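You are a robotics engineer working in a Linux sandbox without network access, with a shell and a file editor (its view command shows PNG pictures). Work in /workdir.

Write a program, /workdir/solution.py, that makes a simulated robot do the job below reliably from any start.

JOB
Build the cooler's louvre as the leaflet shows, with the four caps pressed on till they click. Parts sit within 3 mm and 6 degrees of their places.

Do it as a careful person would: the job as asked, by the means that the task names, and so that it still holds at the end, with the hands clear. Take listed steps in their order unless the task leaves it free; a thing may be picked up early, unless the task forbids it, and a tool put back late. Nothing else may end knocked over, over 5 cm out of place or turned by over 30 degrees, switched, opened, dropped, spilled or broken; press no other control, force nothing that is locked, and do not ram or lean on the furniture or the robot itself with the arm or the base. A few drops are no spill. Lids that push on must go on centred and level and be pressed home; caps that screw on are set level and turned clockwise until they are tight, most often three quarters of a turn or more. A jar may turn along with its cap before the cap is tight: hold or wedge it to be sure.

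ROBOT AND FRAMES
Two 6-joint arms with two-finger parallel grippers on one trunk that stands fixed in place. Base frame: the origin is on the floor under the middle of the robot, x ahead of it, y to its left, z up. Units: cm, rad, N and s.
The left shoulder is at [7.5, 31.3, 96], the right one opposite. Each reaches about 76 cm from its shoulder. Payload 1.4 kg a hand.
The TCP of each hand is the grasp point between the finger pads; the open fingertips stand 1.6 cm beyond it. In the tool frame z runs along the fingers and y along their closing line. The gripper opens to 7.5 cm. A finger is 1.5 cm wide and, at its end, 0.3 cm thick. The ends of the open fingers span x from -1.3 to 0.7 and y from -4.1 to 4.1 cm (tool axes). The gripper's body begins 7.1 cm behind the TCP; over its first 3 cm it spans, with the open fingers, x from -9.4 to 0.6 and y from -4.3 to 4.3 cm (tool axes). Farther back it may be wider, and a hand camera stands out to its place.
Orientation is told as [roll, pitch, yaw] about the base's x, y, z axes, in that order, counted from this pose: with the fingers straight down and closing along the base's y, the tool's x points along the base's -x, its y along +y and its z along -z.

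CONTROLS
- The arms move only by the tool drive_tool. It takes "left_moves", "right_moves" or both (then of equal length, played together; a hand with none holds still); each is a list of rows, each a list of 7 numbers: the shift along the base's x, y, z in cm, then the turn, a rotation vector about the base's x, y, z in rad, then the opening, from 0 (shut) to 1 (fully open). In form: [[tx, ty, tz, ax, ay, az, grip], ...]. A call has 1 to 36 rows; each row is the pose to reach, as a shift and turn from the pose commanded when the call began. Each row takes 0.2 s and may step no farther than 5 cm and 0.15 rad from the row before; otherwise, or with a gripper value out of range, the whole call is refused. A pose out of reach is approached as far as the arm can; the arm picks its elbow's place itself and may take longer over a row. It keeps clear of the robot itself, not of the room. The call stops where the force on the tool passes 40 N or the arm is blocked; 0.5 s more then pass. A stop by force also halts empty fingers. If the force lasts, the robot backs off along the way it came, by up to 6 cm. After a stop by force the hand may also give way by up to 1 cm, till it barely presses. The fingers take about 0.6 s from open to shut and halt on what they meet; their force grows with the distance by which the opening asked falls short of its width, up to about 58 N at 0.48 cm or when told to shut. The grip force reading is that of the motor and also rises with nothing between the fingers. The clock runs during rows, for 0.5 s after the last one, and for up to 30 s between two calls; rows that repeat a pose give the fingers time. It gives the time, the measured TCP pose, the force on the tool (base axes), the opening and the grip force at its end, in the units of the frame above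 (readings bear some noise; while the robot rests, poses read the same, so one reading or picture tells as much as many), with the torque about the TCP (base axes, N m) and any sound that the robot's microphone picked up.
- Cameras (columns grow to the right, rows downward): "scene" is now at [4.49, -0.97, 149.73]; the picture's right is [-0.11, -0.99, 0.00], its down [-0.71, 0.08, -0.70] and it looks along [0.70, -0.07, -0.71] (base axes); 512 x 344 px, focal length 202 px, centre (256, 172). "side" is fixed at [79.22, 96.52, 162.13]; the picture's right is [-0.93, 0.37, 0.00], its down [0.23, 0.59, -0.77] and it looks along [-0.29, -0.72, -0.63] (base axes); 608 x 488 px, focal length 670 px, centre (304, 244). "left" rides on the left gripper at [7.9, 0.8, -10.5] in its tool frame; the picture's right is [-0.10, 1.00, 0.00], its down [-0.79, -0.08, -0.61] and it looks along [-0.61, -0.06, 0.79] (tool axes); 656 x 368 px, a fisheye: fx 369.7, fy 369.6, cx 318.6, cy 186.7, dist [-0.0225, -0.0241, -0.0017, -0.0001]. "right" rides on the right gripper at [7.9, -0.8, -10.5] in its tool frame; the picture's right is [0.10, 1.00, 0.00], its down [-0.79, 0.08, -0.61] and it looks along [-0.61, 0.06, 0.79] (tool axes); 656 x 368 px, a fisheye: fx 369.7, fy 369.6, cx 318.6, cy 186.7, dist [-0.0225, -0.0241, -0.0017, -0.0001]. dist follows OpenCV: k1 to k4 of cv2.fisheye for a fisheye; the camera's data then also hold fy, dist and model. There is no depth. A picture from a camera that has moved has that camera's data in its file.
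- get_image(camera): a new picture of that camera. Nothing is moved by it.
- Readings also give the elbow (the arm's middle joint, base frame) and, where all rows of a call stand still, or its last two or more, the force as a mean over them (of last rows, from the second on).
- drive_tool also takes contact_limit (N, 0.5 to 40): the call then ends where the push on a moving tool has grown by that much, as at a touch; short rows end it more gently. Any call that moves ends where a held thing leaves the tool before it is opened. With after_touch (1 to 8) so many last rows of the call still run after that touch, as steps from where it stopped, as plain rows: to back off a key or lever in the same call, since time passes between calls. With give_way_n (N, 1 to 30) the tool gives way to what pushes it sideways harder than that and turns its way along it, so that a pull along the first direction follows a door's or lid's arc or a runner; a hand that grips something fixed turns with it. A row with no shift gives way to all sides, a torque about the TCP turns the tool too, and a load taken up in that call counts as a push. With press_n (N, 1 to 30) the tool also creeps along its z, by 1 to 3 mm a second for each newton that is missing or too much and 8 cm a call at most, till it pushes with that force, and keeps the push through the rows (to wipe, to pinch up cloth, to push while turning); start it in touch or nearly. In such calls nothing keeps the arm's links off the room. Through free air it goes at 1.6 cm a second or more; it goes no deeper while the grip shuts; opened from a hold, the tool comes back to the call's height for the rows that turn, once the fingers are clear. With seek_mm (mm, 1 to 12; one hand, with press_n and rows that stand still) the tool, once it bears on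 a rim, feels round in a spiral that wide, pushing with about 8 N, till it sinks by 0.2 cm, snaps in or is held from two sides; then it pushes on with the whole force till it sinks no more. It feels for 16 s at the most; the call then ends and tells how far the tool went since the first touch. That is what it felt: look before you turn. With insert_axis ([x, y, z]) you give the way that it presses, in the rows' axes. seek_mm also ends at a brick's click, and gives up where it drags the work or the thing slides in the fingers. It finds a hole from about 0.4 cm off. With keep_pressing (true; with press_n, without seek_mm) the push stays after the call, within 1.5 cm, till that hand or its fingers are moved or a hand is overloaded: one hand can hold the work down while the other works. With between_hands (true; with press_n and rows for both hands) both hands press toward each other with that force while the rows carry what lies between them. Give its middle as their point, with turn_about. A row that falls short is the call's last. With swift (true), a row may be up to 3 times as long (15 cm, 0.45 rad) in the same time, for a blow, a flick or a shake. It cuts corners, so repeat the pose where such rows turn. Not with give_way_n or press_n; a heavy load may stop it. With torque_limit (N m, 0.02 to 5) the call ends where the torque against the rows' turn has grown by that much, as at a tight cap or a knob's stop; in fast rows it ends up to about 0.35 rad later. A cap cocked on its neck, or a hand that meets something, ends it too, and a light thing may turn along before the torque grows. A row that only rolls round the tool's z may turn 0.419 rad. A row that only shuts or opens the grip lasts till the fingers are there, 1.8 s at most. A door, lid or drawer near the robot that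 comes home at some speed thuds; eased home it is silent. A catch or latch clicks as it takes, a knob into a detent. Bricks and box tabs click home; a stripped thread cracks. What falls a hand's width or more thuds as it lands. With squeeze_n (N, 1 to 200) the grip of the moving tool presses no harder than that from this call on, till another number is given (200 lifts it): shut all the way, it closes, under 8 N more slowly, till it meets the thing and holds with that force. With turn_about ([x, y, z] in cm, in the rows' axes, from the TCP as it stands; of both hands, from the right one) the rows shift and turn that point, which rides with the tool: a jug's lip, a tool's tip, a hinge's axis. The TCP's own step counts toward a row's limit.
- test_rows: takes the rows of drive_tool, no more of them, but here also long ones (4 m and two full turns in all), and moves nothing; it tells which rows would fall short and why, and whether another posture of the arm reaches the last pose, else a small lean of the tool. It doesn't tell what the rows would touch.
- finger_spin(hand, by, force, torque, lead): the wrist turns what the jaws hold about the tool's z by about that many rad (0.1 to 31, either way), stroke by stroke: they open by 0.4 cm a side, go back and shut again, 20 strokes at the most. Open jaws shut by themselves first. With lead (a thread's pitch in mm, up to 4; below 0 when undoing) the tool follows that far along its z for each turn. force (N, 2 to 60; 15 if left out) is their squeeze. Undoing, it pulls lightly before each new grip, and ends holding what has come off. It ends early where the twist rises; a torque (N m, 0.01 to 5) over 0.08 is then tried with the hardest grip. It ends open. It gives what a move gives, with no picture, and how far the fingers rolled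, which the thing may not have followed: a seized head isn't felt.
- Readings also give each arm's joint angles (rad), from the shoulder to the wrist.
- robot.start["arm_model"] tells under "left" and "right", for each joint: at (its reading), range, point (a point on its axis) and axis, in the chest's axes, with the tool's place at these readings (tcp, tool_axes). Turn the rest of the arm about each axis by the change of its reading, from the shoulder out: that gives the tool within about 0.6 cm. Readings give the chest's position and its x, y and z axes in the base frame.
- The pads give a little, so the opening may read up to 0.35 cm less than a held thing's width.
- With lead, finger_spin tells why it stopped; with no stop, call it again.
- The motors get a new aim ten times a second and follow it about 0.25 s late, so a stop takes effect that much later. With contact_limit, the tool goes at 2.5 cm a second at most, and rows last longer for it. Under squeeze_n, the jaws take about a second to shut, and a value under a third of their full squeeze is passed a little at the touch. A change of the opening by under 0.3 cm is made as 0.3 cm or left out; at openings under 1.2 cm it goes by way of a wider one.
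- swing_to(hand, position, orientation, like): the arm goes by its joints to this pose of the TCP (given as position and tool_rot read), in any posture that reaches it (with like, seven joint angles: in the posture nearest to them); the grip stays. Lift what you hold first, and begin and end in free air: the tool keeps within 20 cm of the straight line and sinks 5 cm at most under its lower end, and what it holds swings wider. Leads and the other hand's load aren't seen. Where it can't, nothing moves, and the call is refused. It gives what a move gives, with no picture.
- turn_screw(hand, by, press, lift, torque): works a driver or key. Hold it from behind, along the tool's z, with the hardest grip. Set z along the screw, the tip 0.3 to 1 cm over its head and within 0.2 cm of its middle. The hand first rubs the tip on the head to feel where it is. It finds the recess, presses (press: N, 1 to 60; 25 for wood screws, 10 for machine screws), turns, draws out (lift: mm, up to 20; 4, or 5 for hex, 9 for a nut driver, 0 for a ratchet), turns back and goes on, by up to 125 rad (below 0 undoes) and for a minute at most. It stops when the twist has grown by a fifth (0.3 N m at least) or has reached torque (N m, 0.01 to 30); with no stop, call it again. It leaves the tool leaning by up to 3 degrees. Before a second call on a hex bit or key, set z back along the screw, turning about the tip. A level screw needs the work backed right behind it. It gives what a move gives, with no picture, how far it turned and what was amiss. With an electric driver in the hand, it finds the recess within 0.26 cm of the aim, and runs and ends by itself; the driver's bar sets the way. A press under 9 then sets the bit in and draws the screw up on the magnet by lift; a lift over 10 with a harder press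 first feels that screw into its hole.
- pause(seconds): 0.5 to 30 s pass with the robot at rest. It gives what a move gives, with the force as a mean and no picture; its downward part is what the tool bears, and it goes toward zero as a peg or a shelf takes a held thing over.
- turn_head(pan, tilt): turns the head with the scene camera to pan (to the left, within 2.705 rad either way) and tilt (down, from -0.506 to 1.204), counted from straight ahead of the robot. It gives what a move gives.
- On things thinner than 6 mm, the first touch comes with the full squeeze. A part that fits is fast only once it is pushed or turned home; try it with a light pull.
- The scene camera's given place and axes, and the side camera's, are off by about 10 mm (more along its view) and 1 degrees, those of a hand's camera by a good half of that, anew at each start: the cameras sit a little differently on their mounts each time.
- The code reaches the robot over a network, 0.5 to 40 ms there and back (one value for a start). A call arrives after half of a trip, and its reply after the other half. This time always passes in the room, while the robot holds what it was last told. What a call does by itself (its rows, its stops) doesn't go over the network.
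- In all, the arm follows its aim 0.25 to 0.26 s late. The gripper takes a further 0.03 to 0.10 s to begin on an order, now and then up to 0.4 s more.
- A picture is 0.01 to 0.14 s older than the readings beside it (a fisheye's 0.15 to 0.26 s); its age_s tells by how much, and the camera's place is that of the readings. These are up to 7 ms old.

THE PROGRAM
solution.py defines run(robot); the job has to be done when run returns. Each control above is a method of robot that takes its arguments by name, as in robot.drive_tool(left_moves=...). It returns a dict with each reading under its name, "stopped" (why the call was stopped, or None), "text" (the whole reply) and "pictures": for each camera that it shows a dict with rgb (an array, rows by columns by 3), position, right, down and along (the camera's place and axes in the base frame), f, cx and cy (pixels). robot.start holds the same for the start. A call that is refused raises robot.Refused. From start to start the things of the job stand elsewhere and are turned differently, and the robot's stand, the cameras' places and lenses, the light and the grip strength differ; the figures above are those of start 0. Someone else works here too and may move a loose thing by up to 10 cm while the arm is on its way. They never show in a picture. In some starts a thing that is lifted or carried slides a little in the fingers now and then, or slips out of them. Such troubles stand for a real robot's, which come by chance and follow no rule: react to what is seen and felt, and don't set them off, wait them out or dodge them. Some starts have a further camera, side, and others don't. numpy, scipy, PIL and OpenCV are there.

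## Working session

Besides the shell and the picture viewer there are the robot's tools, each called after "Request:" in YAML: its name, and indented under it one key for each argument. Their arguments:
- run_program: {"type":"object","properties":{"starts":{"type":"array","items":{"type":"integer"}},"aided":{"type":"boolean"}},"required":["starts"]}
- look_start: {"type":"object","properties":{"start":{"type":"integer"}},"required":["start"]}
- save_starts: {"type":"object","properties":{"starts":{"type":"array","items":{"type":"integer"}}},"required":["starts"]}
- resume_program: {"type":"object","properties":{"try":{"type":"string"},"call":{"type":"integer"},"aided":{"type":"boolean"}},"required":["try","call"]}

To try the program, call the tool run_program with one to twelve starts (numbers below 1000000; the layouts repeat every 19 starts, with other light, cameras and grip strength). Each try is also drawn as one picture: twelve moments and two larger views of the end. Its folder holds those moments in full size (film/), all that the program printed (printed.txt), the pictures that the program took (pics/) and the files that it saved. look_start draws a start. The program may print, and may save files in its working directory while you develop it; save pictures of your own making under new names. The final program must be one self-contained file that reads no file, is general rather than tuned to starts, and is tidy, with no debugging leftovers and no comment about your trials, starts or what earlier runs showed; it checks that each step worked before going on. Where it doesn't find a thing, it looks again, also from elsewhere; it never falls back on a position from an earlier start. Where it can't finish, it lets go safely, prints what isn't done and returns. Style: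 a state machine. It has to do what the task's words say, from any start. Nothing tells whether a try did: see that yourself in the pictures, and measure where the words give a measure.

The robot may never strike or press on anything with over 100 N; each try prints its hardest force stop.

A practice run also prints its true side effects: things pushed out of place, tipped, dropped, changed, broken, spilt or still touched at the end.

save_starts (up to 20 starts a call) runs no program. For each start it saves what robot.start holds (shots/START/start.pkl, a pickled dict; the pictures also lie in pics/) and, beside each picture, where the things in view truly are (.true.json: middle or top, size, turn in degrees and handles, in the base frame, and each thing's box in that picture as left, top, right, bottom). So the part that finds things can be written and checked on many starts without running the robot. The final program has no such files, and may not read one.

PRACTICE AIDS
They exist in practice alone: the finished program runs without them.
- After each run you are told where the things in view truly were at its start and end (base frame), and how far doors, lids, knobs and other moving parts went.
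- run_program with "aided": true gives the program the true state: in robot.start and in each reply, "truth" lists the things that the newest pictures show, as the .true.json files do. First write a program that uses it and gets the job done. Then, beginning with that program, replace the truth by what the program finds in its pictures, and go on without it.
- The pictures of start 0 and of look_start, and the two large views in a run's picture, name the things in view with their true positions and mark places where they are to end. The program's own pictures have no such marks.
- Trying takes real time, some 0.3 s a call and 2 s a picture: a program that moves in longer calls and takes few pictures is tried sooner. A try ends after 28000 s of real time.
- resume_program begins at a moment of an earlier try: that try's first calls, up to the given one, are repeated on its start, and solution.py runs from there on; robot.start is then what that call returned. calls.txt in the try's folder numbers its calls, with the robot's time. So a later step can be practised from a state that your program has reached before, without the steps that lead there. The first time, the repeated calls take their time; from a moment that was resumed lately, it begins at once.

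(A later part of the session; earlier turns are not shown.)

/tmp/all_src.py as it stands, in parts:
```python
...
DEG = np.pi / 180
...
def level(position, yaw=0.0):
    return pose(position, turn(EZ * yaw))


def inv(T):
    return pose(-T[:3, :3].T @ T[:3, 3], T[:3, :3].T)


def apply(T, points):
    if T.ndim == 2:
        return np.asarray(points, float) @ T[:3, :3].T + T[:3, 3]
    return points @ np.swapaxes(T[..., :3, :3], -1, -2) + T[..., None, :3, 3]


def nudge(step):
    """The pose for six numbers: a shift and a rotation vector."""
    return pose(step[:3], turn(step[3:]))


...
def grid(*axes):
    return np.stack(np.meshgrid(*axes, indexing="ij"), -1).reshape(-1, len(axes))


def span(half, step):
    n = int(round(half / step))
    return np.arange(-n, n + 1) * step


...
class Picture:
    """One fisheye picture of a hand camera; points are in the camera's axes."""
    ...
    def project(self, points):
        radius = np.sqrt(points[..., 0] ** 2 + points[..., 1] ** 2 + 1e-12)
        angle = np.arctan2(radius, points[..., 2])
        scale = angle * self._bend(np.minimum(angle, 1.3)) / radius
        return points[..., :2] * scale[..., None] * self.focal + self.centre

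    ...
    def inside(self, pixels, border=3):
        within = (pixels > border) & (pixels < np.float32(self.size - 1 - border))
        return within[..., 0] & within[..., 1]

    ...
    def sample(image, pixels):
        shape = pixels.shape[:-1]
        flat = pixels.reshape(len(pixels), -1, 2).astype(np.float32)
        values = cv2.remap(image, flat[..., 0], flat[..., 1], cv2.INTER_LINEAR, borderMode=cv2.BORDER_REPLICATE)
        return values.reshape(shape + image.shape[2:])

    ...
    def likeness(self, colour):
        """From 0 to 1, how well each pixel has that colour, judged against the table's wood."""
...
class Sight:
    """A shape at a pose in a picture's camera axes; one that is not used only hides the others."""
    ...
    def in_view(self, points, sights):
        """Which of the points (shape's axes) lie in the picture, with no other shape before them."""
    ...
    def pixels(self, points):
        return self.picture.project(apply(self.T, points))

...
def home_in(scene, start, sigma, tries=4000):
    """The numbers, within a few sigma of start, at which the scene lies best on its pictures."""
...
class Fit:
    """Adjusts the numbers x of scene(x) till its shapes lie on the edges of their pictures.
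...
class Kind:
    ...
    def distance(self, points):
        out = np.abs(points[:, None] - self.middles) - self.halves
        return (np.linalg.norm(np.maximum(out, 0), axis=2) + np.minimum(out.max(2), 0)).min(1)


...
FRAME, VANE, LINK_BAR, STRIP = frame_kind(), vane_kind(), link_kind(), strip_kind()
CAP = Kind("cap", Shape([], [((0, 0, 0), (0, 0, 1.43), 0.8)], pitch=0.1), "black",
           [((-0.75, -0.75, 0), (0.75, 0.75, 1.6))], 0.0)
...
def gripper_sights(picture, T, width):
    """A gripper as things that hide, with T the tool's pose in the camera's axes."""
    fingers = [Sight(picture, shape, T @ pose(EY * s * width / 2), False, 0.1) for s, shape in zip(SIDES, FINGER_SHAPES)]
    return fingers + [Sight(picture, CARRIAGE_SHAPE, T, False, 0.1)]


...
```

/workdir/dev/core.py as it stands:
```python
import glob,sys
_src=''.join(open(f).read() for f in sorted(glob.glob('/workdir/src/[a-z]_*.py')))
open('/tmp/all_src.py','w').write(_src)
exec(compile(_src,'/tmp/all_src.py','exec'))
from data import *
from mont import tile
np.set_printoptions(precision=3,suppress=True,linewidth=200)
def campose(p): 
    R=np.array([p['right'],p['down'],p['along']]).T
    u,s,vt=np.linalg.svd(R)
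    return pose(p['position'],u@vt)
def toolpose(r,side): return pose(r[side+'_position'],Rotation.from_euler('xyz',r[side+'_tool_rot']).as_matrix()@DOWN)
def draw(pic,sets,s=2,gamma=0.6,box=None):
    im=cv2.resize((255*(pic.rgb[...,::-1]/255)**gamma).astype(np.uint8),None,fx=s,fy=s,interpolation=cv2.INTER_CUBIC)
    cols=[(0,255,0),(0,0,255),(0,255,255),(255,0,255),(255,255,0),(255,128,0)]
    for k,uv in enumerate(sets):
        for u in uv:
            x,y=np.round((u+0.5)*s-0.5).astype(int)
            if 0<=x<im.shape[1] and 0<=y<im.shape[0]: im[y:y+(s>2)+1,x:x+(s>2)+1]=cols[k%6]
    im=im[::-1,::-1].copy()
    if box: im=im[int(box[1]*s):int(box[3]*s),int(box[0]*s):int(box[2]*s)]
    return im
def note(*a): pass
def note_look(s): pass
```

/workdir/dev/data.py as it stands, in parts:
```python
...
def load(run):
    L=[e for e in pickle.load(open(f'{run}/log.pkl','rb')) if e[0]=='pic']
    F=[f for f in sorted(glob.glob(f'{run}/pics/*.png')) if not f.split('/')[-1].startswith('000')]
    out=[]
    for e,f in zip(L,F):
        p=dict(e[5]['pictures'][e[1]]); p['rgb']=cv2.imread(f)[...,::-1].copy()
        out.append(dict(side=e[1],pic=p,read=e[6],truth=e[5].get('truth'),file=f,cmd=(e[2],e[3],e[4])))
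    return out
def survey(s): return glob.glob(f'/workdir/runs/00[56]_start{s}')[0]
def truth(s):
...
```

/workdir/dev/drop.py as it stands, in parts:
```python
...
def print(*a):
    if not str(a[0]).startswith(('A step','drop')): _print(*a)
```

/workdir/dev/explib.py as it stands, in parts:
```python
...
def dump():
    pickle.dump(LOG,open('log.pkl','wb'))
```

```bash
cd /workdir/dev && cat > t84.py <<'E'
import pickle,numpy as np
np.set_printoptions(precision=2,suppress=True,linewidth=200)
D=pickle.load(open('/tmp/c1.pkl','rb'))+pickle.load(open('/tmp/c2.pkl','rb'))
def ramp(v,a,b): return np.clip((v-a)/(b-a),0,1)
def f(t,w):
    r,g,b=t.T; return r-b-w[0], r-w[1], g-w[2]
def old(t,w):
    dw,dr,dg=f(t,w); return ramp(dw,.15,.45)*ramp(dr,-.25,.05)
rows=[]
for d in D:
    if d['first']:
        s=int(d['run'].split('start')[1])
        rows.append((s%19,d['run'],d['wood'],np.median(f(d['core'],d['wood']),1),np.median(f(d['ring'],d['wood']),1),old(d['core'],d['wood']).mean(),old(d['ring'],d['wood']).mean()))
for r in sorted(rows,key=lambda r:r[:2]):
    if r[5]<0.9: print(r[0],r[1],*r[2:5],f'{r[5]:.2f} {r[6]:.2f}')
print(len(rows))
import collections
by=collections.defaultdict(list)
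for r in rows: by[r[0]].append(r[2][0])
print({k:(round(min(v),2),round(max(v),2)) for k,v in sorted(by.items())})
E
python3 t84.py
```

```text
0 024_start114 [0.46 4.71 4.36] [ 0.92  0.02 -0.21] [-0.01 -0.22 -0.2 ] 0.84 0.00
0 027_start152 [0.9  4.92 4.6 ] [ 0.78  0.03 -0.2 ] [ 0.03 -0.16 -0.13] 0.82 0.00
2 022_start97 [0.61 4.85 4.41] [ 0.74  0.05 -0.26] [-0.04 -0.22 -0.17] 0.82 0.00
2 025_start116 [0.64 4.83 4.47] [ 0.85 -0.09 -0.25] [-0.05 -0.17 -0.19] 0.49 0.00
2 028_start154 [0.84 5.03 4.58] [ 0.5  -0.02 -0.22] [-0.01 -0.18 -0.19] 0.68 0.00
2 040_start192 [0.55 4.77 4.45] [ 1.03  0.05 -0.3 ] [-0.02 -0.25 -0.21] 0.80 0.00
3 023_start98 [0.94 4.6  4.32] [ 0.45  0.2  -0.22] [ 0.   -0.07 -0.04] 0.80 0.01
3 025_start117 [0.83 4.95 4.39] [ 0.86 -0.01 -0.08] [ 0.03 -0.02 -0.06] 0.70 0.00
3 028_start155 [0.72 4.72 4.35] [ 0.55  0.04 -0.39] [ 0.01 -0.11 -0.08] 0.80 0.00
5 023_start119 [0.8 4.6 4.2] [ 0.66  0.09 -0.27] [-0.02 -0.2  -0.14] 0.88 0.00
6 022_start101 [0.74 4.83 4.45] [ 0.79 -0.05 -0.25] [-0.01 -0.04 -0.03] 0.60 0.00
6 027_start158 [0.39 4.36 4.22] [ 0.66  0.07 -0.27] [ 0.01 -0.03 -0.  ] 0.84 0.00
6 031_start177 [0.57 4.8  4.5 ] [ 0.94 -0.   -0.4 ] [ 0.   -0.02  0.  ] 0.71 0.00
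6 040_start196 [0.48 4.64 4.37] [ 0.88 -0.02 -0.29] [-0.   -0.02 -0.01] 0.67 0.00
7 023_start121 [0.47 4.96 4.75] [ 1.04  0.04 -0.31] [ 0.02 -0.29 -0.27] 0.80 0.00
7 025_start140 [0.91 4.94 4.62] [ 0.42 -0.03 -0.38] [-0.02 -0.31 -0.32] 0.60 0.00
7 027_start159 [0.41 4.57 4.29] [ 0.93  0.04 -0.18] [-0.03 -0.32 -0.29] 0.79 0.00
7 031_start178 [0.82 4.75 4.46] [ 0.65 -0.03 -0.46] [ 0.03 -0.16 -0.15] 0.68 0.00
7 040_start197 [0.64 4.87 4.52] [ 0.83 -0.08 -0.32] [ 0.   -0.3  -0.27] 0.52 0.00
10 028_start162 [0.78 4.55 4.22] [ 0.56  0.07 -0.12] [ 0.09 -0.11 -0.1 ] 0.89 0.00
11 029_start182 [0.63 4.78 4.36] [ 0.48 -0.08 -0.31] [ 0.05 -0.03 -0.04] 0.57 0.00
12 025_start107 [0.57 4.81 4.55] [ 1.    0.05 -0.28] [-0.08 -0.42 -0.39] 0.88 0.00
12 029_start183 [0.64 4.93 4.53] [ 1.08  0.04 -0.17] [-0.09 -0.65 -0.58] 0.82 0.00
15 025_start110 [0.87 4.87 4.58] [ 0.55 -0.2  -0.66] [-0.01 -0.27 -0.25] 0.26 0.00
15 029_start167 [0.8  4.62 4.18] [ 0.62  0.05 -0.18] [-0.05 -0.24 -0.19] 0.81 0.00
17 029_start169 [0.55 4.57 4.27] [ 0.5   0.08 -0.12] [-0.02 -0.13 -0.09] 0.88 0.00
18 023_start113 [0.47 4.79 4.55] [ 1.04 -0.04 -0.32] [ 0.03 -0.11 -0.12] 0.61 0.00
18 029_start170 [0.5  4.76 4.37] [ 0.91 -0.1  -0.25] [ 0.03 -0.11 -0.14] 0.43 0.00
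18 031_start189 [0.62 4.7  4.39] [ 0.65 -0.19 -0.38] [ 0.03 -0.07 -0.1 ] 0.27 0.00
48
{0: (np.float32(0.46), np.float32(0.9)), 2: (np.float32(0.55), np.float32(0.84)), 3: (np.float32(0.72), np.float32(0.94)), 5: (np.float32(0.67), np.float32(0.8)), 6: (np.float32(0.39), np.float32(0.74)), 7: (np.float32(0.41), np.float32(0.91)), 8: (np.float32(0.78), np.float32(1.08)), 10: (np.float32(0.57), np.float32(0.93)), 11: (np.float32(0.5), np.float32(0.64)), 12: (np.float32(0.57), np.float32(0.64)), 13: (np.float32(0.44), np.float32(0.44)), 14: (np.float32(0.44), np.float32(1.03)), 15: (np.float32(0.8), np.float32(0.87)), 16: (np.float32(0.51), np.float32(0.51)), 17: (np.float32(0.48), np.float32(0.69)), 18: (np.float32(0.47), np.float32(0.62))}
```

Request:
save_starts:
  starts: [1000,1001,1002,1003,1004,1005,1006,1007,1008,1009,1010,1011,1012,1013,1014,1015,1016,1017,1018,208]

```text
shots/1000: start.pkl, pics/000_scene.true.json, pics/000_right.true.json, pics/000_left.true.json, pics/000_side.true.json
shots/1001: start.pkl, pics/000_scene.true.json, pics/000_right.true.json, pics/000_left.true.json, pics/000_side.true.json
shots/1002: start.pkl, pics/000_scene.true.json, pics/000_right.true.json, pics/000_left.true.json, pics/000_side.true.json
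shots/1003: start.pkl, pics/000_scene.true.json, pics/000_right.true.json, pics/000_left.true.json, pics/000_side.true.json
shots/1004: start.pkl, pics/000_scene.true.json, pics/000_right.true.json, pics/000_left.true.json, pics/000_side.true.json
shots/1005: start.pkl, pics/000_scene.true.json, pics/000_right.true.json, pics/000_left.true.json, pics/000_side.true.json
shots/1006: start.pkl, pics/000_scene.true.json, pics/000_right.true.json, pics/000_left.true.json, pics/000_side.true.json
shots/1007: start.pkl, pics/000_scene.true.json, pics/000_right.true.json, pics/000_left.true.json, pics/000_side.true.json
shots/1008: start.pkl, pics/000_scene.true.json, pics/000_right.true.json, pics/000_left.true.json, pics/000_side.true.json
shots/1009: start.pkl, pics/000_scene.true.json, pics/000_right.true.json, pics/000_left.true.json, pics/000_side.true.json
shots/1010: start.pkl, pics/000_scene.true.json, pics/000_right.true.json, pics/000_left.true.json, pics/000_side.true.json
shots/1011: start.pkl, pics/000_scene.true.json, pics/000_right.true.json, pics/000_left.true.json, pics/000_side.true.json
shots/1012: start.pkl, pics/000_scene.true.json, pics/000_right.true.json, pics/000_left.true.json, pics/000_side.true.json
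shots/1013: start.pkl, pics/000_scene.true.json, pics/000_right.true.json, pics/000_left.true.json, pics/000_side.true.json
shots/1014: start.pkl, pics/000_scene.true.json, pics/000_right.true.json, pics/000_left.true.json, pics/000_side.true.json
shots/1015: start.pkl, pics/000_scene.true.json, pics/000_right.true.json, pics/000_left.true.json, pics/000_side.true.json
shots/1016: start.pkl, pics/000_scene.true.json, pics/000_right.true.json, pics/000_left.true.json, pics/000_side.true.json
shots/1017: start.pkl, pics/000_scene.true.json, pics/000_right.true.json, pics/000_left.true.json, pics/000_side.true.json
shots/1018: start.pkl, pics/000_scene.true.json, pics/000_right.true.json, pics/000_left.true.json, pics/000_side.true.json
shots/208: start.pkl, pics/000_scene.true.json, pics/000_right.true.json, pics/000_left.true.json, pics/000_side.true.json
```

```bash
cd /workdir && ls shots | tr '\n' ' ' && ls shots/208/pics && python3 -c "
import json;print(json.dumps(json.load(open('shots/208/pics/000_right.true.json')))[:900])"
```

```text
0 1 10 1000 1001 1002 1003 1004 1005 1006 1007 1008 1009 1010 1011 1012 1013 1014 1015 1016 1017 1018 11 12 13 14 15 16 17 18 2 208 3 4 5 6 7 8 9 000_left.json
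000_left.png
000_left.true.json
000_right.json
000_right.png
000_right.true.json
000_scene.json
000_scene.png
000_scene.true.json
000_side.json
000_side.png
000_side.true.json
{"time_s": 0.0, "things": [{"name": "vane", "centre": [51.0, 27.4, 77.2], "size": [0.5, 16.2, 3.4], "yaw": -99.0, "tilt": 0, "foot_top_z": [75.5, 78.9], "box": [627, 223, 669, 281]}, {"name": "vane", "centre": [50.6, 24.7, 77.2], "size": [0.5, 16.2, 3.4], "yaw": -99.0, "tilt": 0, "foot_top_z": [75.5, 78.9], "box": [622, 224, 665, 281]}, {"name": "vane", "centre": [50.1, 21.9, 77.2], "size": [0.5, 16.2, 3.4], "yaw": -99.0, "tilt": 0, "foot_top_z": [75.5, 78.9], "box": [617, 221, 661, 281]}, {"name": "vane", "centre": [49.7, 19.1, 77.2], "size": [0.5, 16.2, 3.4], "yaw": -99.0, "tilt": 0, "foot_top_z": [75.5, 78.9], "box": [612, 220, 658, 280]}, {"name": "vane", "centre": [49.2, 16.4, 77.2], "size": [0.5, 16.2, 3.4], "yaw": -99.0, "tilt": 0, "foot_top_z": [75.5, 78.9], "box": [606, 218, 653, 281]}, {"name": "vane", "centre": [48.8, 13.6, 77.2], "size": [0.5, 16.2, 3.4], "yaw": -99.0, "tilt"
```

```bash
cd /workdir/dev && cat > t85.py <<'E'
# colours of the parts in the start pictures, fitted from their true places
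from off import *
import glob,json,os
def feats(p):
    red,green,blue=np.moveaxis(p.tone,-1,0); warm=red-blue; near=np.s_[:p.size[1]*2//3]
    wood=warm[near]>min(0.25,np.percentile(warm[near],70))
    return np.array([np.median(m[near][wood]) for m in (warm,red,green)])
K={'link bar':LINK_BAR,'keeper strip':STRIP,'press cap':CAP,'vane':VANE,'louvre frame':FRAME}
def one(s):
    f=f'/tmp/col_{s}.pkl'
    if os.path.exists(f): return pickle.load(open(f,'rb'))
    st=pickle.load(open(f'/workdir/shots/{s}/start.pkl','rb')); out=[]
    things={}
    for g in glob.glob(f'/workdir/shots/{s}/pics/*.true.json'):
        for t in json.load(open(g))['things']:
            if t['name'] in K: things[t['name'],tuple(t['centre'])]=(K[t['name']],level([*t['centre'][:2],t['foot_top_z'][0]],t['yaw']*DEG))
    for side in ('left','right'):
        p=Picture(st['pictures'][side]); C=campose(st['pictures'][side]); tool=toolpose(st,side)
        hid=gripper_sights(p,inv(C)@tool,7.5)
        def scene(x): return [Sight(p,k.shape,inv(C@nudge(x))@T,True,0.03,k.colour if k is not FRAME else None) for k,T in things.values()]+hid
        sg=np.array([.6,.6,.6,.04,.04,.04])
        fit=Fit(scene,sg*2,home_in(scene,np.zeros(6),sg,6000),(8,6,4,3,2,1.5))
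        out.append(dict(s=s,side=side,q=fit.quality,wood=feats(p),C=C@nudge(fit.x),things=[(k.name,T) for k,T in things.values()]))
    pickle.dump(out,open(f,'wb')); return out
if __name__=='__main__':
    for s in sys.argv[1:]: print(s,*[f"{d['q']:.2f} {d['wood']}" for d in one(int(s))],flush=True)
E
time (python3 t85.py 208 $(seq 1000 1018) > /tmp/a.txt & python3 t85.py $(seq 0 18) > /tmp/b.txt; wait); cat /tmp/a.txt /tmp/b.txt
```

```text
208 0.73 [0.566 4.962 4.548] 0.83 [0.698 4.924 4.479]
1000 0.55 [0.508 4.811 4.468] 0.86 [0.692 4.8   4.447]
1001 0.83 [0.61  5.056 4.823] 0.81 [0.639 4.836 4.565]
1002 0.84 [0.569 4.759 4.322] 0.94 [0.575 4.872 4.478]
1003 0.58 [0.406 4.794 4.58 ] 0.77 [0.466 4.74  4.442]
1004 0.76 [0.504 4.739 4.433] 0.89 [0.51  4.735 4.362]
1005 0.79 [0.539 4.583 4.389] 0.72 [0.621 4.679 4.463]
1006 0.72 [0.509 4.705 4.419] 0.85 [0.877 4.732 4.469]
1007 0.75 [0.589 4.634 4.362] 0.87 [0.529 4.522 4.364]
1008 0.82 [0.667 4.618 4.382] 0.92 [0.771 4.878 4.591]
1009 0.49 [0.605 4.816 4.522] 0.85 [0.741 4.738 4.362]
1010 0.57 [0.377 4.548 4.274] 0.89 [0.441 4.567 4.22 ]
1011 0.59 [0.757 4.639 4.355] 0.88 [0.914 4.833 4.507]
1012 0.86 [0.535 4.328 4.184] 0.87 [0.6   4.563 4.323]
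1013 0.78 [0.469 4.928 4.569] 0.77 [0.389 4.861 4.546]
1014 0.31 [0.696 4.89  4.584] 0.80 [1.101 4.664 4.41 ]
1015 0.71 [0.58  4.915 4.721] 0.85 [0.495 4.732 4.547]
1016 0.70 [0.505 4.416 4.239] 0.91 [0.456 4.614 4.494]
1017 0.63 [0.479 4.72  4.441] 0.89 [0.621 4.687 4.332]
1018 0.65 [0.526 4.712 4.488] 0.88 [0.478 4.623 4.381]
0 0.67 [0.432 4.967 4.548] 0.79 [0.59  4.951 4.541]
1 0.77 [0.652 4.672 4.434] 0.93 [0.789 4.944 4.67 ]
2 0.45 [0.457 4.81  4.516] 0.88 [0.675 4.703 4.413]
3 0.65 [0.447 4.558 4.296] 0.82 [0.489 4.459 4.181]
4 0.71 [0.645 4.485 4.307] 0.88 [0.703 4.624 4.432]
5 0.84 [0.471 4.512 4.261] 0.86 [0.656 4.627 4.265]
6 0.76 [0.623 4.736 4.347] 0.89 [0.616 4.584 4.194]
7 0.65 [0.429 4.624 4.424] 0.71 [0.49  4.664 4.466]
8 0.73 [0.657 4.699 4.547] 0.88 [0.49  4.565 4.434]
9 0.65 [0.465 4.784 4.577] 0.88 [0.342 4.708 4.534]
10 0.65 [0.555 4.807 4.584] 0.87 [0.718 4.689 4.455]
11 0.79 [0.579 4.568 4.365] 0.83 [0.47  4.705 4.574]
12 0.72 [0.437 4.866 4.541] 0.83 [0.501 4.768 4.389]
13 0.62 [0.492 5.152 4.814] 0.86 [0.536 5.104 4.722]
14 0.61 [0.468 4.735 4.414] 0.92 [0.449 4.752 4.489]
15 0.74 [0.565 4.805 4.387] 0.81 [0.774 4.9   4.425]
16 0.72 [0.605 4.82  4.583] 0.88 [0.779 4.921 4.585]
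17 0.75 [0.396 4.845 4.521] 0.86 [0.449 4.86  4.525]
18 0.66 [0.446 4.588 4.342] 0.87 [0.48  4.649 4.367]
real	1m13.393s
user	2m24.706s
sys	0m0.405s
```

```bash
cd /workdir/dev && cat > t86.py <<'E'
from t85 import *
def samples(s):
    st=pickle.load(open(f'/workdir/shots/{s}/start.pkl','rb')); KN={k.name:k for k in K.values()}
    for d in one(s):
        if d['q']<0.55: continue
        side=d['side']; p=Picture(st['pictures'][side]); C=campose(st['pictures'][side])
        sights=[Sight(p,KN[n].shape,inv(d['C'])@T,True,0.03) for n,T in d['things']]+gripper_sights(p,inv(C)@toolpose(st,side),7.5)
        for (n,T),x in zip(d['things'],sights):
            pts=x.shape.core; pts=pts[x.in_view(pts,sights)]
            if len(pts)>0.4*len(x.shape.core) and np.linalg.norm(x.T[:3,3])<70: yield KN[n],d,p,x.pixels(pts)
if __name__=='__main__':
  for s in map(int,sys.argv[1:]):
    by={}
    for k,d,p,px in samples(s):
        by.setdefault((k.name[:4],d['side'][0]),[]).append(p.sample(p.likeness(k.colour),px).mean())
        if k is LINK_BAR:
            r,g,b=np.median(p.sample(p.tone,px),0); w=d['wood']; by['f',d['side'][0]]=np.array([r-b,r-b-w[0],r-w[1],g-w[2]])
    print(s,*[f'{n}{sd}:{np.min(v) if n!="vane" else np.mean(v):.2f}' if n!='f' else np.round(v,2) for (n,sd),v in sorted(by.items())])
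E
python3 t86.py 208 $(seq 1000 1018) $(seq 0 18)
```

```text
208 capr:0.80 [ 1.05  0.35 -0.05 -0.14] keepr:0.92 linkr:0.49 vanel:0.41
1000 capr:0.97 [ 1.47  0.78 -0.03 -0.28] keepr:1.00 linkr:0.63 vanel:0.69
1001 capl:0.61 capr:0.96 [ 1.55  0.91  0.03 -0.25] keepr:1.00 linkr:0.77 vanel:0.43
1002 capl:0.58 capr:0.77 [1.41 0.84 0.29 0.15] [ 1.52  0.94 -0.   -0.17] keepr:0.96 linkl:0.95 linkr:0.72 vanel:0.87
1003 capl:0.46 capr:0.77 [1.65 1.19 0.38 0.06] keepr:0.83 linkr:0.99 vanel:0.49
1004 capr:0.92 [ 1.49  0.98  0.11 -0.15] keepr:1.00 linkr:0.80 vanel:0.80
1005 capr:0.92 [ 1.54  0.92  0.4  -0.03] keepr:0.90 linkr:0.94 vanel:0.43
1006 [ 1.6   0.72  0.16 -0.46] keepr:1.00 linkr:0.88 vanel:0.39
1007 capr:0.86 [1.56 1.03 0.37 0.06] keepr:1.00 linkr:1.00 vanel:0.34
1008 capr:1.00 [ 1.18  0.52 -0.1  -0.42] [ 1.48  0.71  0.09 -0.27] keepr:1.00 linkl:0.47 linkr:0.69 vanel:0.53
1009 [ 1.13  0.38  0.03 -0.21] keepr:1.00 linkr:0.55
1010 capr:0.79 [ 1.28  0.84  0.01 -0.35] keepr:0.92 linkr:0.65 vanel:0.62
1011 capr:0.96 [2.1  1.19 0.55 0.14] keepr:1.00 linkr:0.99 vanel:0.93
1012 capr:0.84 [ 1.53  0.93  0.35 -0.2 ] linkr:0.99 vanel:0.64
1013 capr:0.81 [ 1.52  1.13  0.07 -0.14] keepr:1.00 linkr:0.81 vanel:0.42
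1014 capr:0.77 [ 1.27  0.17 -0.05 -0.3 ] keepr:1.00 linkr:0.29
1015 capr:0.83 [ 1.34  0.85  0.19 -0.26] keepr:1.00 linkr:0.93 vanel:0.96
1016 capl:0.64 capr:0.95 [ 1.47  1.01  0.2  -0.11] keepr:1.00 linkr:0.96 vanel:0.73
1017 capr:0.94 [ 1.42  0.8   0.18 -0.18] keepr:1.00 linkr:0.99 vanel:0.18
1018 capl:0.67 capr:0.86 [ 1.48  1.01  0.15 -0.17] keepr:0.95 linkr:0.92 vanel:0.54
0 capr:0.41 [ 1.51  0.92  0.16 -0.04] keepr:1.00 linkr:0.93 vanel:0.38
1 capr:1.00 [ 1.52  0.73  0.29 -0.1 ] keepr:1.00 linkr:0.85 vanel:0.83
2 [ 1.37  0.69  0.16 -0.25] keepr:0.94 linkr:0.91
3 capr:0.84 [ 0.91  0.42 -0.15 -0.35] keepr:1.00 linkr:0.43 vanel:0.77
4 capr:0.88 [1.61 0.9  0.53 0.16] keepr:1.00 linkr:1.00 vanel:0.95
5 capl:0.44 capr:0.91 [ 1.52  0.86  0.2  -0.01] framl:0.33 framr:0.86 linkr:0.91 vanel:0.91
6 capr:0.96 [ 1.3   0.68 -0.02 -0.18] keepr:1.00 linkr:0.65 vanel:0.60
7 capr:0.81 [ 1.35  0.86  0.07 -0.27] keepr:0.88 linkr:0.82 vanel:0.67
8 capr:0.91 [ 1.54  1.05  0.26 -0.09] keepr:1.00 linkr:0.99 vanel:0.88
9 capl:0.90 capr:0.95 [ 1.22  0.88  0.18 -0.24] keepr:1.00 linkr:0.99 vanel:0.65
10 capr:0.87 [ 1.61  0.89  0.24 -0.18] keepr:1.00 linkr:0.91
11 capl:0.11 capr:0.72 [ 1.25  0.78  0.08 -0.34] keepr:1.00 linkr:0.89 vanel:0.80
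12 capr:0.87 [ 1.51  1.01  0.19 -0.18] keepr:0.99 linkr:0.90 vanel:0.49
13 capl:0.29 capr:0.82 [ 1.69  1.15  0.03 -0.15] keepr:0.93 linkr:0.74 vanel:0.47
14 capr:0.98 [ 1.05  0.58  0.22 -0.03] [ 1.44  0.99  0.07 -0.17] keepr:1.00 linkl:0.88 linkr:0.90 vanel:0.53
15 capl:0.82 capr:0.76 [ 1.52  0.74  0.09 -0.15] keepr:1.00 linkr:0.63 vanel:0.38
16 capr:0.72 [ 1.64  0.86  0.14 -0.1 ] keepr:1.00 linkr:0.84 vanel:0.79
17 capr:0.95 [ 1.16  0.72  0.23 -0.04] keepr:0.90 linkr:0.95 vanel:0.39
18 capr:0.95 [ 1.32  0.84  0.13 -0.12] keepr:0.92 linkr:0.84 vanel:0.44
```

```bash
cd /workdir && python3 - <<'E'
from PIL import Image
import numpy as np
ims=[np.array(Image.open(f'shots/{s}/pics/000_{c}.png').convert('RGB')) for s,c in [(1014,'right'),(1009,'right'),(208,'right'),(1011,'right'),(1017,'left'),(1014,'left')]]
Image.fromarray(np.vstack([np.hstack(ims[i:i+2]) for i in (0,2,4)])).save('/tmp/o.png')
E
```

```text
(no output)
```

View /tmp/o.png

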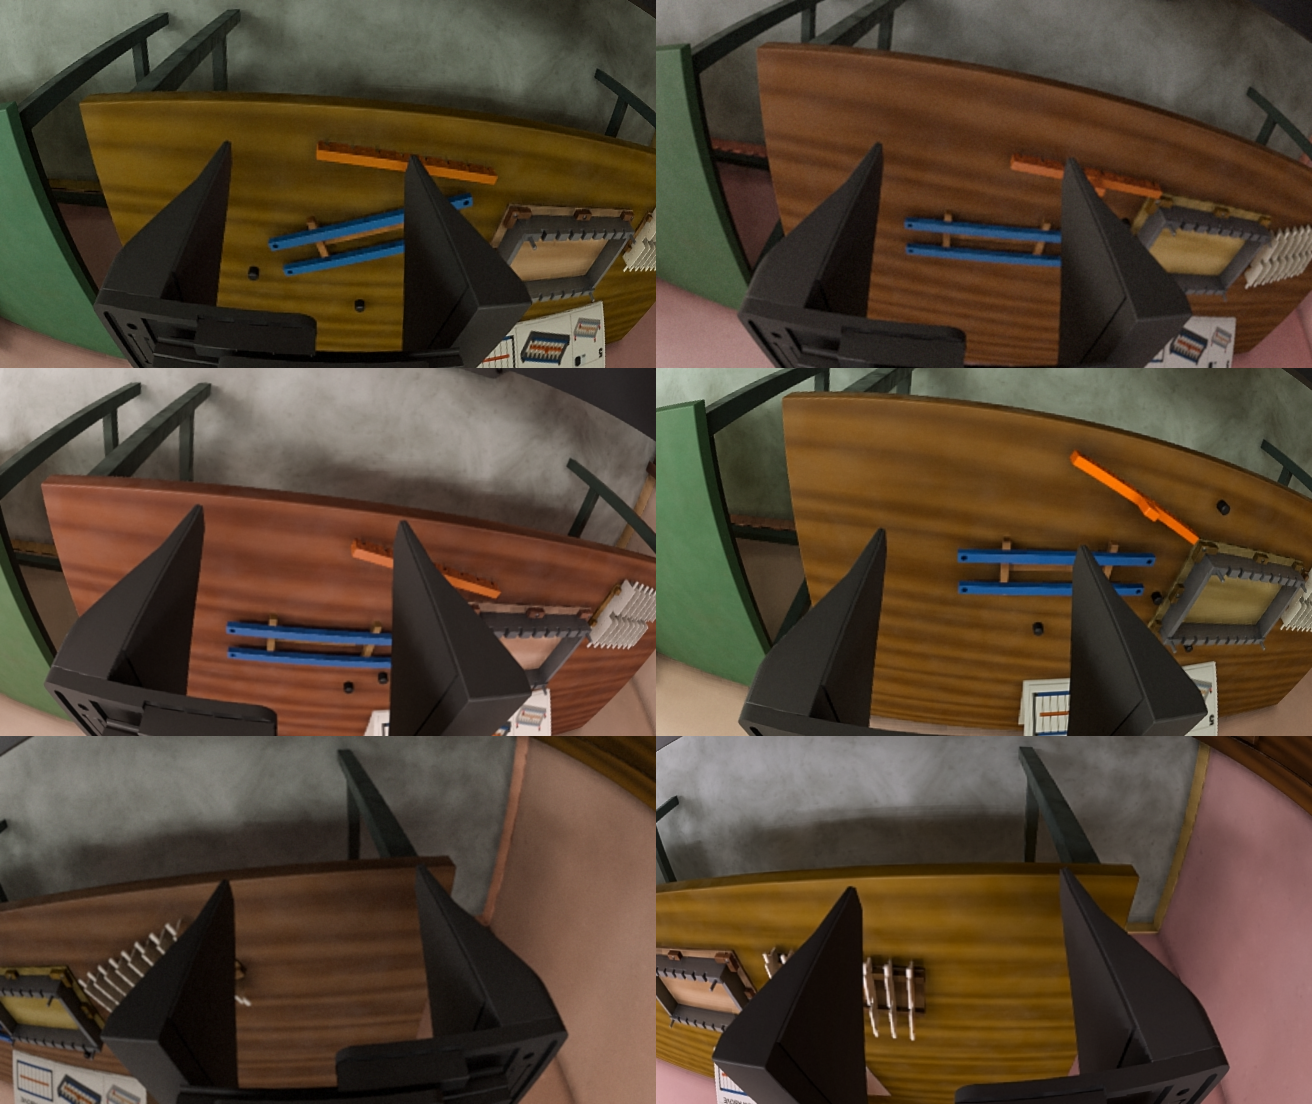

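```bash
cd /workdir/dev && cat > t87.py <<'E'
from t86 import *
import os
S=[int(d) for d in os.listdir('/workdir/shots')]
f='/tmp/c3.pkl'; D3=pickle.load(open(f,'rb')) if os.path.exists(f) else {}
for s in S:
    if s in D3 or not os.path.exists(f'/tmp/col_{s}.pkl'): continue
    D3[s]=[]
    for k,d,p,px in samples(s):
        if k is LINK_BAR:
            T=[T for n,T in d['things'] if n=='link bar'][0]
            ring=p.project(apply(inv(d['C'])@T,grid(span(12,.5),[-5,5,-6,6],[0.]))); ring=ring[p.inside(ring)]
            al=grid(np.arange(33,78,.5),np.arange(-60,60,.5),[T[2,3]]); al=al[LINK_BAR.distance(apply(inv(T),al))>5]; al=apply(inv(d['C']),al); al=p.project(al[al[:,2]>1]); al=al[p.inside(al)]
            D3[s].append(dict(run=f'start{s}',first=True,held=False,wood=d['wood'],core=p.sample(p.tone,px),ring=p.sample(p.tone,ring),all=p.sample(p.tone,al[::2])))
pickle.dump(D3,open(f,'wb'))
A=[d for v in D3.values() for d in v]; B=pickle.load(open('/tmp/c1.pkl','rb'))+pickle.load(open('/tmp/c2.pkl','rb'))
def F(t,w):
    r,g,b=t.T; return r-b-w[0], r-g-(w[1]-w[2]), r-w[1]
C={'old':lambda dw,dg,dr:ramp(dw,.15,.45)*ramp(dr,-.25,.05),
 'dark':lambda dw,dg,dr:ramp(dw,.15,.45)*ramp(dr,-.5,-.2),
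 'sum1':lambda dw,dg,dr:ramp(dw+dg,.18,.5)*ramp(dr,-.5,-.2),
 'sum1b':lambda dw,dg,dr:ramp(dw+dg,.15,.45)*ramp(dr,-.45,-.15),
 'sum1c':lambda dw,dg,dr:ramp(dw+dg,.2,.45)*ramp(dr,-.45,-.15),
 'sum2':lambda dw,dg,dr:ramp(dw+2*dg,.25,.6)*ramp(dr,-.5,-.2),
 'max':lambda dw,dg,dr:ramp(np.maximum(dw,1.5*dg),.13,.33)*ramp(dr,-.5,-.2),
}
for n,c in C.items():
    print(n)
    for nm,D in (('start',A),('loose',[d for d in B if d['first']]),('other',[d for d in B if not d['first']])):
        pos=np.sort([c(*F(d['core'],d['wood'])).mean() for d in D]); neg=np.sort([c(*F(d['ring'],d['wood'])).mean() for d in D])
        print('  ',nm,len(D),pos[:6].round(2),neg[-4:].round(2),np.sort([c(*F(d['all'],d['wood'])).mean() for d in D])[-4:] if nm=='start' else '')
E
python3 t87.py
```

```text
old
   start 42 [0.29 0.42 0.48 0.5  0.56 0.63] [0.01 0.05 0.05 0.05] [0.01  0.012 0.02  0.022]
   loose 48 [0.26 0.27 0.43 0.49 0.52 0.57] [0.   0.01 0.02 0.02] 
   other 308 [0.06 0.12 0.13 0.13 0.17 0.21] [0.02 0.02 0.03 0.04] 
dark
   start 42 [0.31 0.67 0.71 0.76 0.79 0.83] [0.02 0.05 0.05 0.08] [0.013 0.015 0.022 0.025]
   loose 48 [0.81 0.81 0.82 0.84 0.93 0.94] [0.01 0.01 0.05 0.06] 
   other 308 [0.2  0.23 0.27 0.3  0.3  0.32] [0.02 0.03 0.05 0.06] 
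sum1
   start 42 [0.78 0.81 0.84 0.85 0.86 0.87] [0.05 0.05 0.06 0.09] [0.009 0.015 0.016 0.075]
   loose 48 [0.81 0.83 0.93 0.95 0.95 0.96] [0.01 0.01 0.02 0.03] 
   other 308 [0.24 0.28 0.33 0.35 0.41 0.43] [0.01 0.02 0.02 0.04] 
sum1b
   start 42 [0.82 0.82 0.82 0.82 0.83 0.84] [0.07 0.07 0.1  0.15] [0.013 0.027 0.027 0.114]
   loose 48 [0.71 0.74 0.87 0.91 0.93 0.93] [0.01 0.03 0.05 0.06] 
   other 308 [0.18 0.26 0.29 0.32 0.38 0.39] [0.02 0.02 0.02 0.05] 
sum1c
   start 42 [0.8  0.82 0.82 0.82 0.82 0.84] [0.04 0.05 0.06 0.08] [0.008 0.013 0.015 0.072]
   loose 48 [0.71 0.74 0.87 0.91 0.93 0.93] [0.01 0.01 0.01 0.02] 
   other 308 [0.18 0.25 0.29 0.31 0.38 0.38] [0.02 0.02 0.02 0.05] 
sum2
   start 42 [0.81 0.84 0.85 0.86 0.88 0.88] [0.04 0.04 0.05 0.12] [0.007 0.007 0.008 0.093]
   loose 48 [0.81 0.83 0.93 0.95 0.95 0.96] [0.   0.   0.01 0.01] 
   other 308 [0.26 0.29 0.33 0.37 0.42 0.44] [0.01 0.01 0.02 0.02] 
max
   start 42 [0.83 0.84 0.85 0.86 0.86 0.88] [0.07 0.09 0.09 0.13] [0.026 0.03  0.045 0.065]
   loose 48 [0.81 0.83 0.93 0.95 0.95 0.96] [0.03 0.04 0.09 0.11] 
   other 308 [0.26 0.29 0.35 0.37 0.4  0.42] [0.04 0.04 0.06 0.08] 
```

Request:
save_starts:
  starts: [1019,1020,1021,1022,1023,1024,1025,1026,1027,1028,1029,1030,1031,1032,1033,1034,1035,1036,1037,1038]

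```text
shots/1019: start.pkl, pics/000_scene.true.json, pics/000_right.true.json, pics/000_left.true.json, pics/000_side.true.json
shots/1020: start.pkl, pics/000_scene.true.json, pics/000_right.true.json, pics/000_left.true.json, pics/000_side.true.json
shots/1021: start.pkl, pics/000_scene.true.json, pics/000_right.true.json, pics/000_left.true.json, pics/000_side.true.json
shots/1022: start.pkl, pics/000_scene.true.json, pics/000_right.true.json, pics/000_left.true.json, pics/000_side.true.json
shots/1023: start.pkl, pics/000_scene.true.json, pics/000_right.true.json, pics/000_left.true.json, pics/000_side.true.json
shots/1024: start.pkl, pics/000_scene.true.json, pics/000_right.true.json, pics/000_left.true.json, pics/000_side.true.json
shots/1025: start.pkl, pics/000_scene.true.json, pics/000_right.true.json, pics/000_left.true.json, pics/000_side.true.json
shots/1026: start.pkl, pics/000_scene.true.json, pics/000_right.true.json, pics/000_left.true.json, pics/000_side.true.json
shots/1027: start.pkl, pics/000_scene.true.json, pics/000_right.true.json, pics/000_left.true.json, pics/000_side.true.json
shots/1028: start.pkl, pics/000_scene.true.json, pics/000_right.true.json, pics/000_left.true.json, pics/000_side.true.json
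shots/1029: start.pkl, pics/000_scene.true.json, pics/000_right.true.json, pics/000_left.true.json, pics/000_side.true.json
shots/1030: start.pkl, pics/000_scene.true.json, pics/000_right.true.json, pics/000_left.true.json, pics/000_side.true.json
shots/1031: start.pkl, pics/000_scene.true.json, pics/000_right.true.json, pics/000_left.true.json, pics/000_side.true.json
shots/1032: start.pkl, pics/000_scene.true.json, pics/000_right.true.json, pics/000_left.true.json, pics/000_side.true.json
shots/1033: start.pkl, pics/000_scene.true.json, pics/000_right.true.json, pics/000_left.true.json, pics/000_side.true.json
shots/1034: start.pkl, pics/000_scene.true.json, pics/000_right.true.json, pics/000_left.true.json, pics/000_side.true.json
shots/1035: start.pkl, pics/000_scene.true.json, pics/000_right.true.json, pics/000_left.true.json, pics/000_side.true.json
shots/1036: start.pkl, pics/000_scene.true.json, pics/000_right.true.json, pics/000_left.true.json, pics/000_side.true.json
shots/1037: start.pkl, pics/000_scene.true.json, pics/000_right.true.json, pics/000_left.true.json, pics/000_side.true.json
shots/1038: start.pkl, pics/000_scene.true.json, pics/000_right.true.json, pics/000_left.true.json, pics/000_side.true.json
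```

Request:
save_starts:
  starts: [1039,1040,1041,1042,1043,1044,1045,1046,1047,1048,1049,1050,1051,1052,1053,1054,1055,1056,1057,1058]

```text
shots/1039: start.pkl, pics/000_scene.true.json, pics/000_right.true.json, pics/000_left.true.json, pics/000_side.true.json
shots/1040: start.pkl, pics/000_scene.true.json, pics/000_right.true.json, pics/000_left.true.json, pics/000_side.true.json
shots/1041: start.pkl, pics/000_scene.true.json, pics/000_right.true.json, pics/000_left.true.json, pics/000_side.true.json
shots/1042: start.pkl, pics/000_scene.true.json, pics/000_right.true.json, pics/000_left.true.json, pics/000_side.true.json
shots/1043: start.pkl, pics/000_scene.true.json, pics/000_right.true.json, pics/000_left.true.json, pics/000_side.true.json
shots/1044: start.pkl, pics/000_scene.true.json, pics/000_right.true.json, pics/000_left.true.json, pics/000_side.true.json
shots/1045: start.pkl, pics/000_scene.true.json, pics/000_right.true.json, pics/000_left.true.json, pics/000_side.true.json
shots/1046: start.pkl, pics/000_scene.true.json, pics/000_right.true.json, pics/000_left.true.json, pics/000_side.true.json
shots/1047: start.pkl, pics/000_scene.true.json, pics/000_right.true.json, pics/000_left.true.json, pics/000_side.true.json
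shots/1048: start.pkl, pics/000_scene.true.json, pics/000_right.true.json, pics/000_left.true.json, pics/000_side.true.json
shots/1049: start.pkl, pics/000_scene.true.json, pics/000_right.true.json, pics/000_left.true.json, pics/000_side.true.json
shots/1050: start.pkl, pics/000_scene.true.json, pics/000_right.true.json, pics/000_left.true.json, pics/000_side.true.json
shots/1051: start.pkl, pics/000_scene.true.json, pics/000_right.true.json, pics/000_left.true.json, pics/000_side.true.json
shots/1052: start.pkl, pics/000_scene.true.json, pics/000_right.true.json, pics/000_left.true.json, pics/000_side.true.json
shots/1053: start.pkl, pics/000_scene.true.json, pics/000_right.true.json, pics/000_left.true.json, pics/000_side.true.json
shots/1054: start.pkl, pics/000_scene.true.json, pics/000_right.true.json, pics/000_left.true.json, pics/000_side.true.json
shots/1055: start.pkl, pics/000_scene.true.json, pics/000_right.true.json, pics/000_left.true.json, pics/000_side.true.json
shots/1056: start.pkl, pics/000_scene.true.json, pics/000_right.true.json, pics/000_left.true.json, pics/000_side.true.json
shots/1057: start.pkl, pics/000_scene.true.json, pics/000_right.true.json, pics/000_left.true.json, pics/000_side.true.json
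shots/1058: start.pkl, pics/000_scene.true.json, pics/000_right.true.json, pics/000_left.true.json, pics/000_side.true.json
```

Request:
save_starts:
  starts: [1059,1060,1061,1062,1063,1064,1065,1066,1067,1068,1069,1070,1071,1072,1073,1074,1075,1076,1077,1078]

```text
shots/1059: start.pkl, pics/000_scene.true.json, pics/000_right.true.json, pics/000_left.true.json, pics/000_side.true.json
shots/1060: start.pkl, pics/000_scene.true.json, pics/000_right.true.json, pics/000_left.true.json, pics/000_side.true.json
shots/1061: start.pkl, pics/000_scene.true.json, pics/000_right.true.json, pics/000_left.true.json, pics/000_side.true.json
shots/1062: start.pkl, pics/000_scene.true.json, pics/000_right.true.json, pics/000_left.true.json, pics/000_side.true.json
shots/1063: start.pkl, pics/000_scene.true.json, pics/000_right.true.json, pics/000_left.true.json, pics/000_side.true.json
shots/1064: start.pkl, pics/000_scene.true.json, pics/000_right.true.json, pics/000_left.true.json, pics/000_side.true.json
shots/1065: start.pkl, pics/000_scene.true.json, pics/000_right.true.json, pics/000_left.true.json, pics/000_side.true.json
shots/1066: start.pkl, pics/000_scene.true.json, pics/000_right.true.json, pics/000_left.true.json, pics/000_side.true.json
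shots/1067: start.pkl, pics/000_scene.true.json, pics/000_right.true.json, pics/000_left.true.json, pics/000_side.true.json
shots/1068: start.pkl, pics/000_scene.true.json, pics/000_right.true.json, pics/000_left.true.json, pics/000_side.true.json
shots/1069: start.pkl, pics/000_scene.true.json, pics/000_right.true.json, pics/000_left.true.json, pics/000_side.true.json
shots/1070: start.pkl, pics/000_scene.true.json, pics/000_right.true.json, pics/000_left.true.json, pics/000_side.true.json
shots/1071: start.pkl, pics/000_scene.true.json, pics/000_right.true.json, pics/000_left.true.json, pics/000_side.true.json
shots/1072: start.pkl, pics/000_scene.true.json, pics/000_right.true.json, pics/000_left.true.json, pics/000_side.true.json
shots/1073: start.pkl, pics/000_scene.true.json, pics/000_right.true.json, pics/000_left.true.json, pics/000_side.true.json
shots/1074: start.pkl, pics/000_scene.true.json, pics/000_right.true.json, pics/000_left.true.json, pics/000_side.true.json
shots/1075: start.pkl, pics/000_scene.true.json, pics/000_right.true.json, pics/000_left.true.json, pics/000_side.true.json
shots/1076: start.pkl, pics/000_scene.true.json, pics/000_right.true.json, pics/000_left.true.json, pics/000_side.true.json
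shots/1077: start.pkl, pics/000_scene.true.json, pics/000_right.true.json, pics/000_left.true.json, pics/000_side.true.json
shots/1078: start.pkl, pics/000_scene.true.json, pics/000_right.true.json, pics/000_left.true.json, pics/000_side.true.json
```

Request:
save_starts:
  starts: [1079,1080,1081,1082,1083,1084,1085,1086,1087,1088,1089,1090,1091,1092,1093,1094,1095,1096,1097,1098]

```text
shots/1079: start.pkl, pics/000_scene.true.json, pics/000_right.true.json, pics/000_left.true.json, pics/000_side.true.json
shots/1080: start.pkl, pics/000_scene.true.json, pics/000_right.true.json, pics/000_left.true.json, pics/000_side.true.json
shots/1081: start.pkl, pics/000_scene.true.json, pics/000_right.true.json, pics/000_left.true.json, pics/000_side.true.json
shots/1082: start.pkl, pics/000_scene.true.json, pics/000_right.true.json, pics/000_left.true.json, pics/000_side.true.json
shots/1083: start.pkl, pics/000_scene.true.json, pics/000_right.true.json, pics/000_left.true.json, pics/000_side.true.json
shots/1084: start.pkl, pics/000_scene.true.json, pics/000_right.true.json, pics/000_left.true.json, pics/000_side.true.json
shots/1085: start.pkl, pics/000_scene.true.json, pics/000_right.true.json, pics/000_left.true.json, pics/000_side.true.json
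shots/1086: start.pkl, pics/000_scene.true.json, pics/000_right.true.json, pics/000_left.true.json, pics/000_side.true.json
shots/1087: start.pkl, pics/000_scene.true.json, pics/000_right.true.json, pics/000_left.true.json, pics/000_side.true.json
shots/1088: start.pkl, pics/000_scene.true.json, pics/000_right.true.json, pics/000_left.true.json, pics/000_side.true.json
shots/1089: start.pkl, pics/000_scene.true.json, pics/000_right.true.json, pics/000_left.true.json, pics/000_side.true.json
shots/1090: start.pkl, pics/000_scene.true.json, pics/000_right.true.json, pics/000_left.true.json, pics/000_side.true.json
shots/1091: start.pkl, pics/000_scene.true.json, pics/000_right.true.json, pics/000_left.true.json, pics/000_side.true.json
shots/1092: start.pkl, pics/000_scene.true.json, pics/000_right.true.json, pics/000_left.true.json, pics/000_side.true.json
shots/1093: start.pkl, pics/000_scene.true.json, pics/000_right.true.json, pics/000_left.true.json, pics/000_side.true.json
shots/1094: start.pkl, pics/000_scene.true.json, pics/000_right.true.json, pics/000_left.true.json, pics/000_side.true.json
shots/1095: start.pkl, pics/000_scene.true.json, pics/000_right.true.json, pics/000_left.true.json, pics/000_side.true.json
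shots/1096: start.pkl, pics/000_scene.true.json, pics/000_right.true.json, pics/000_left.true.json, pics/000_side.true.json
shots/1097: start.pkl, pics/000_scene.true.json, pics/000_right.true.json, pics/000_left.true.json, pics/000_side.true.json
shots/1098: start.pkl, pics/000_scene.true.json, pics/000_right.true.json, pics/000_left.true.json, pics/000_side.true.json
```

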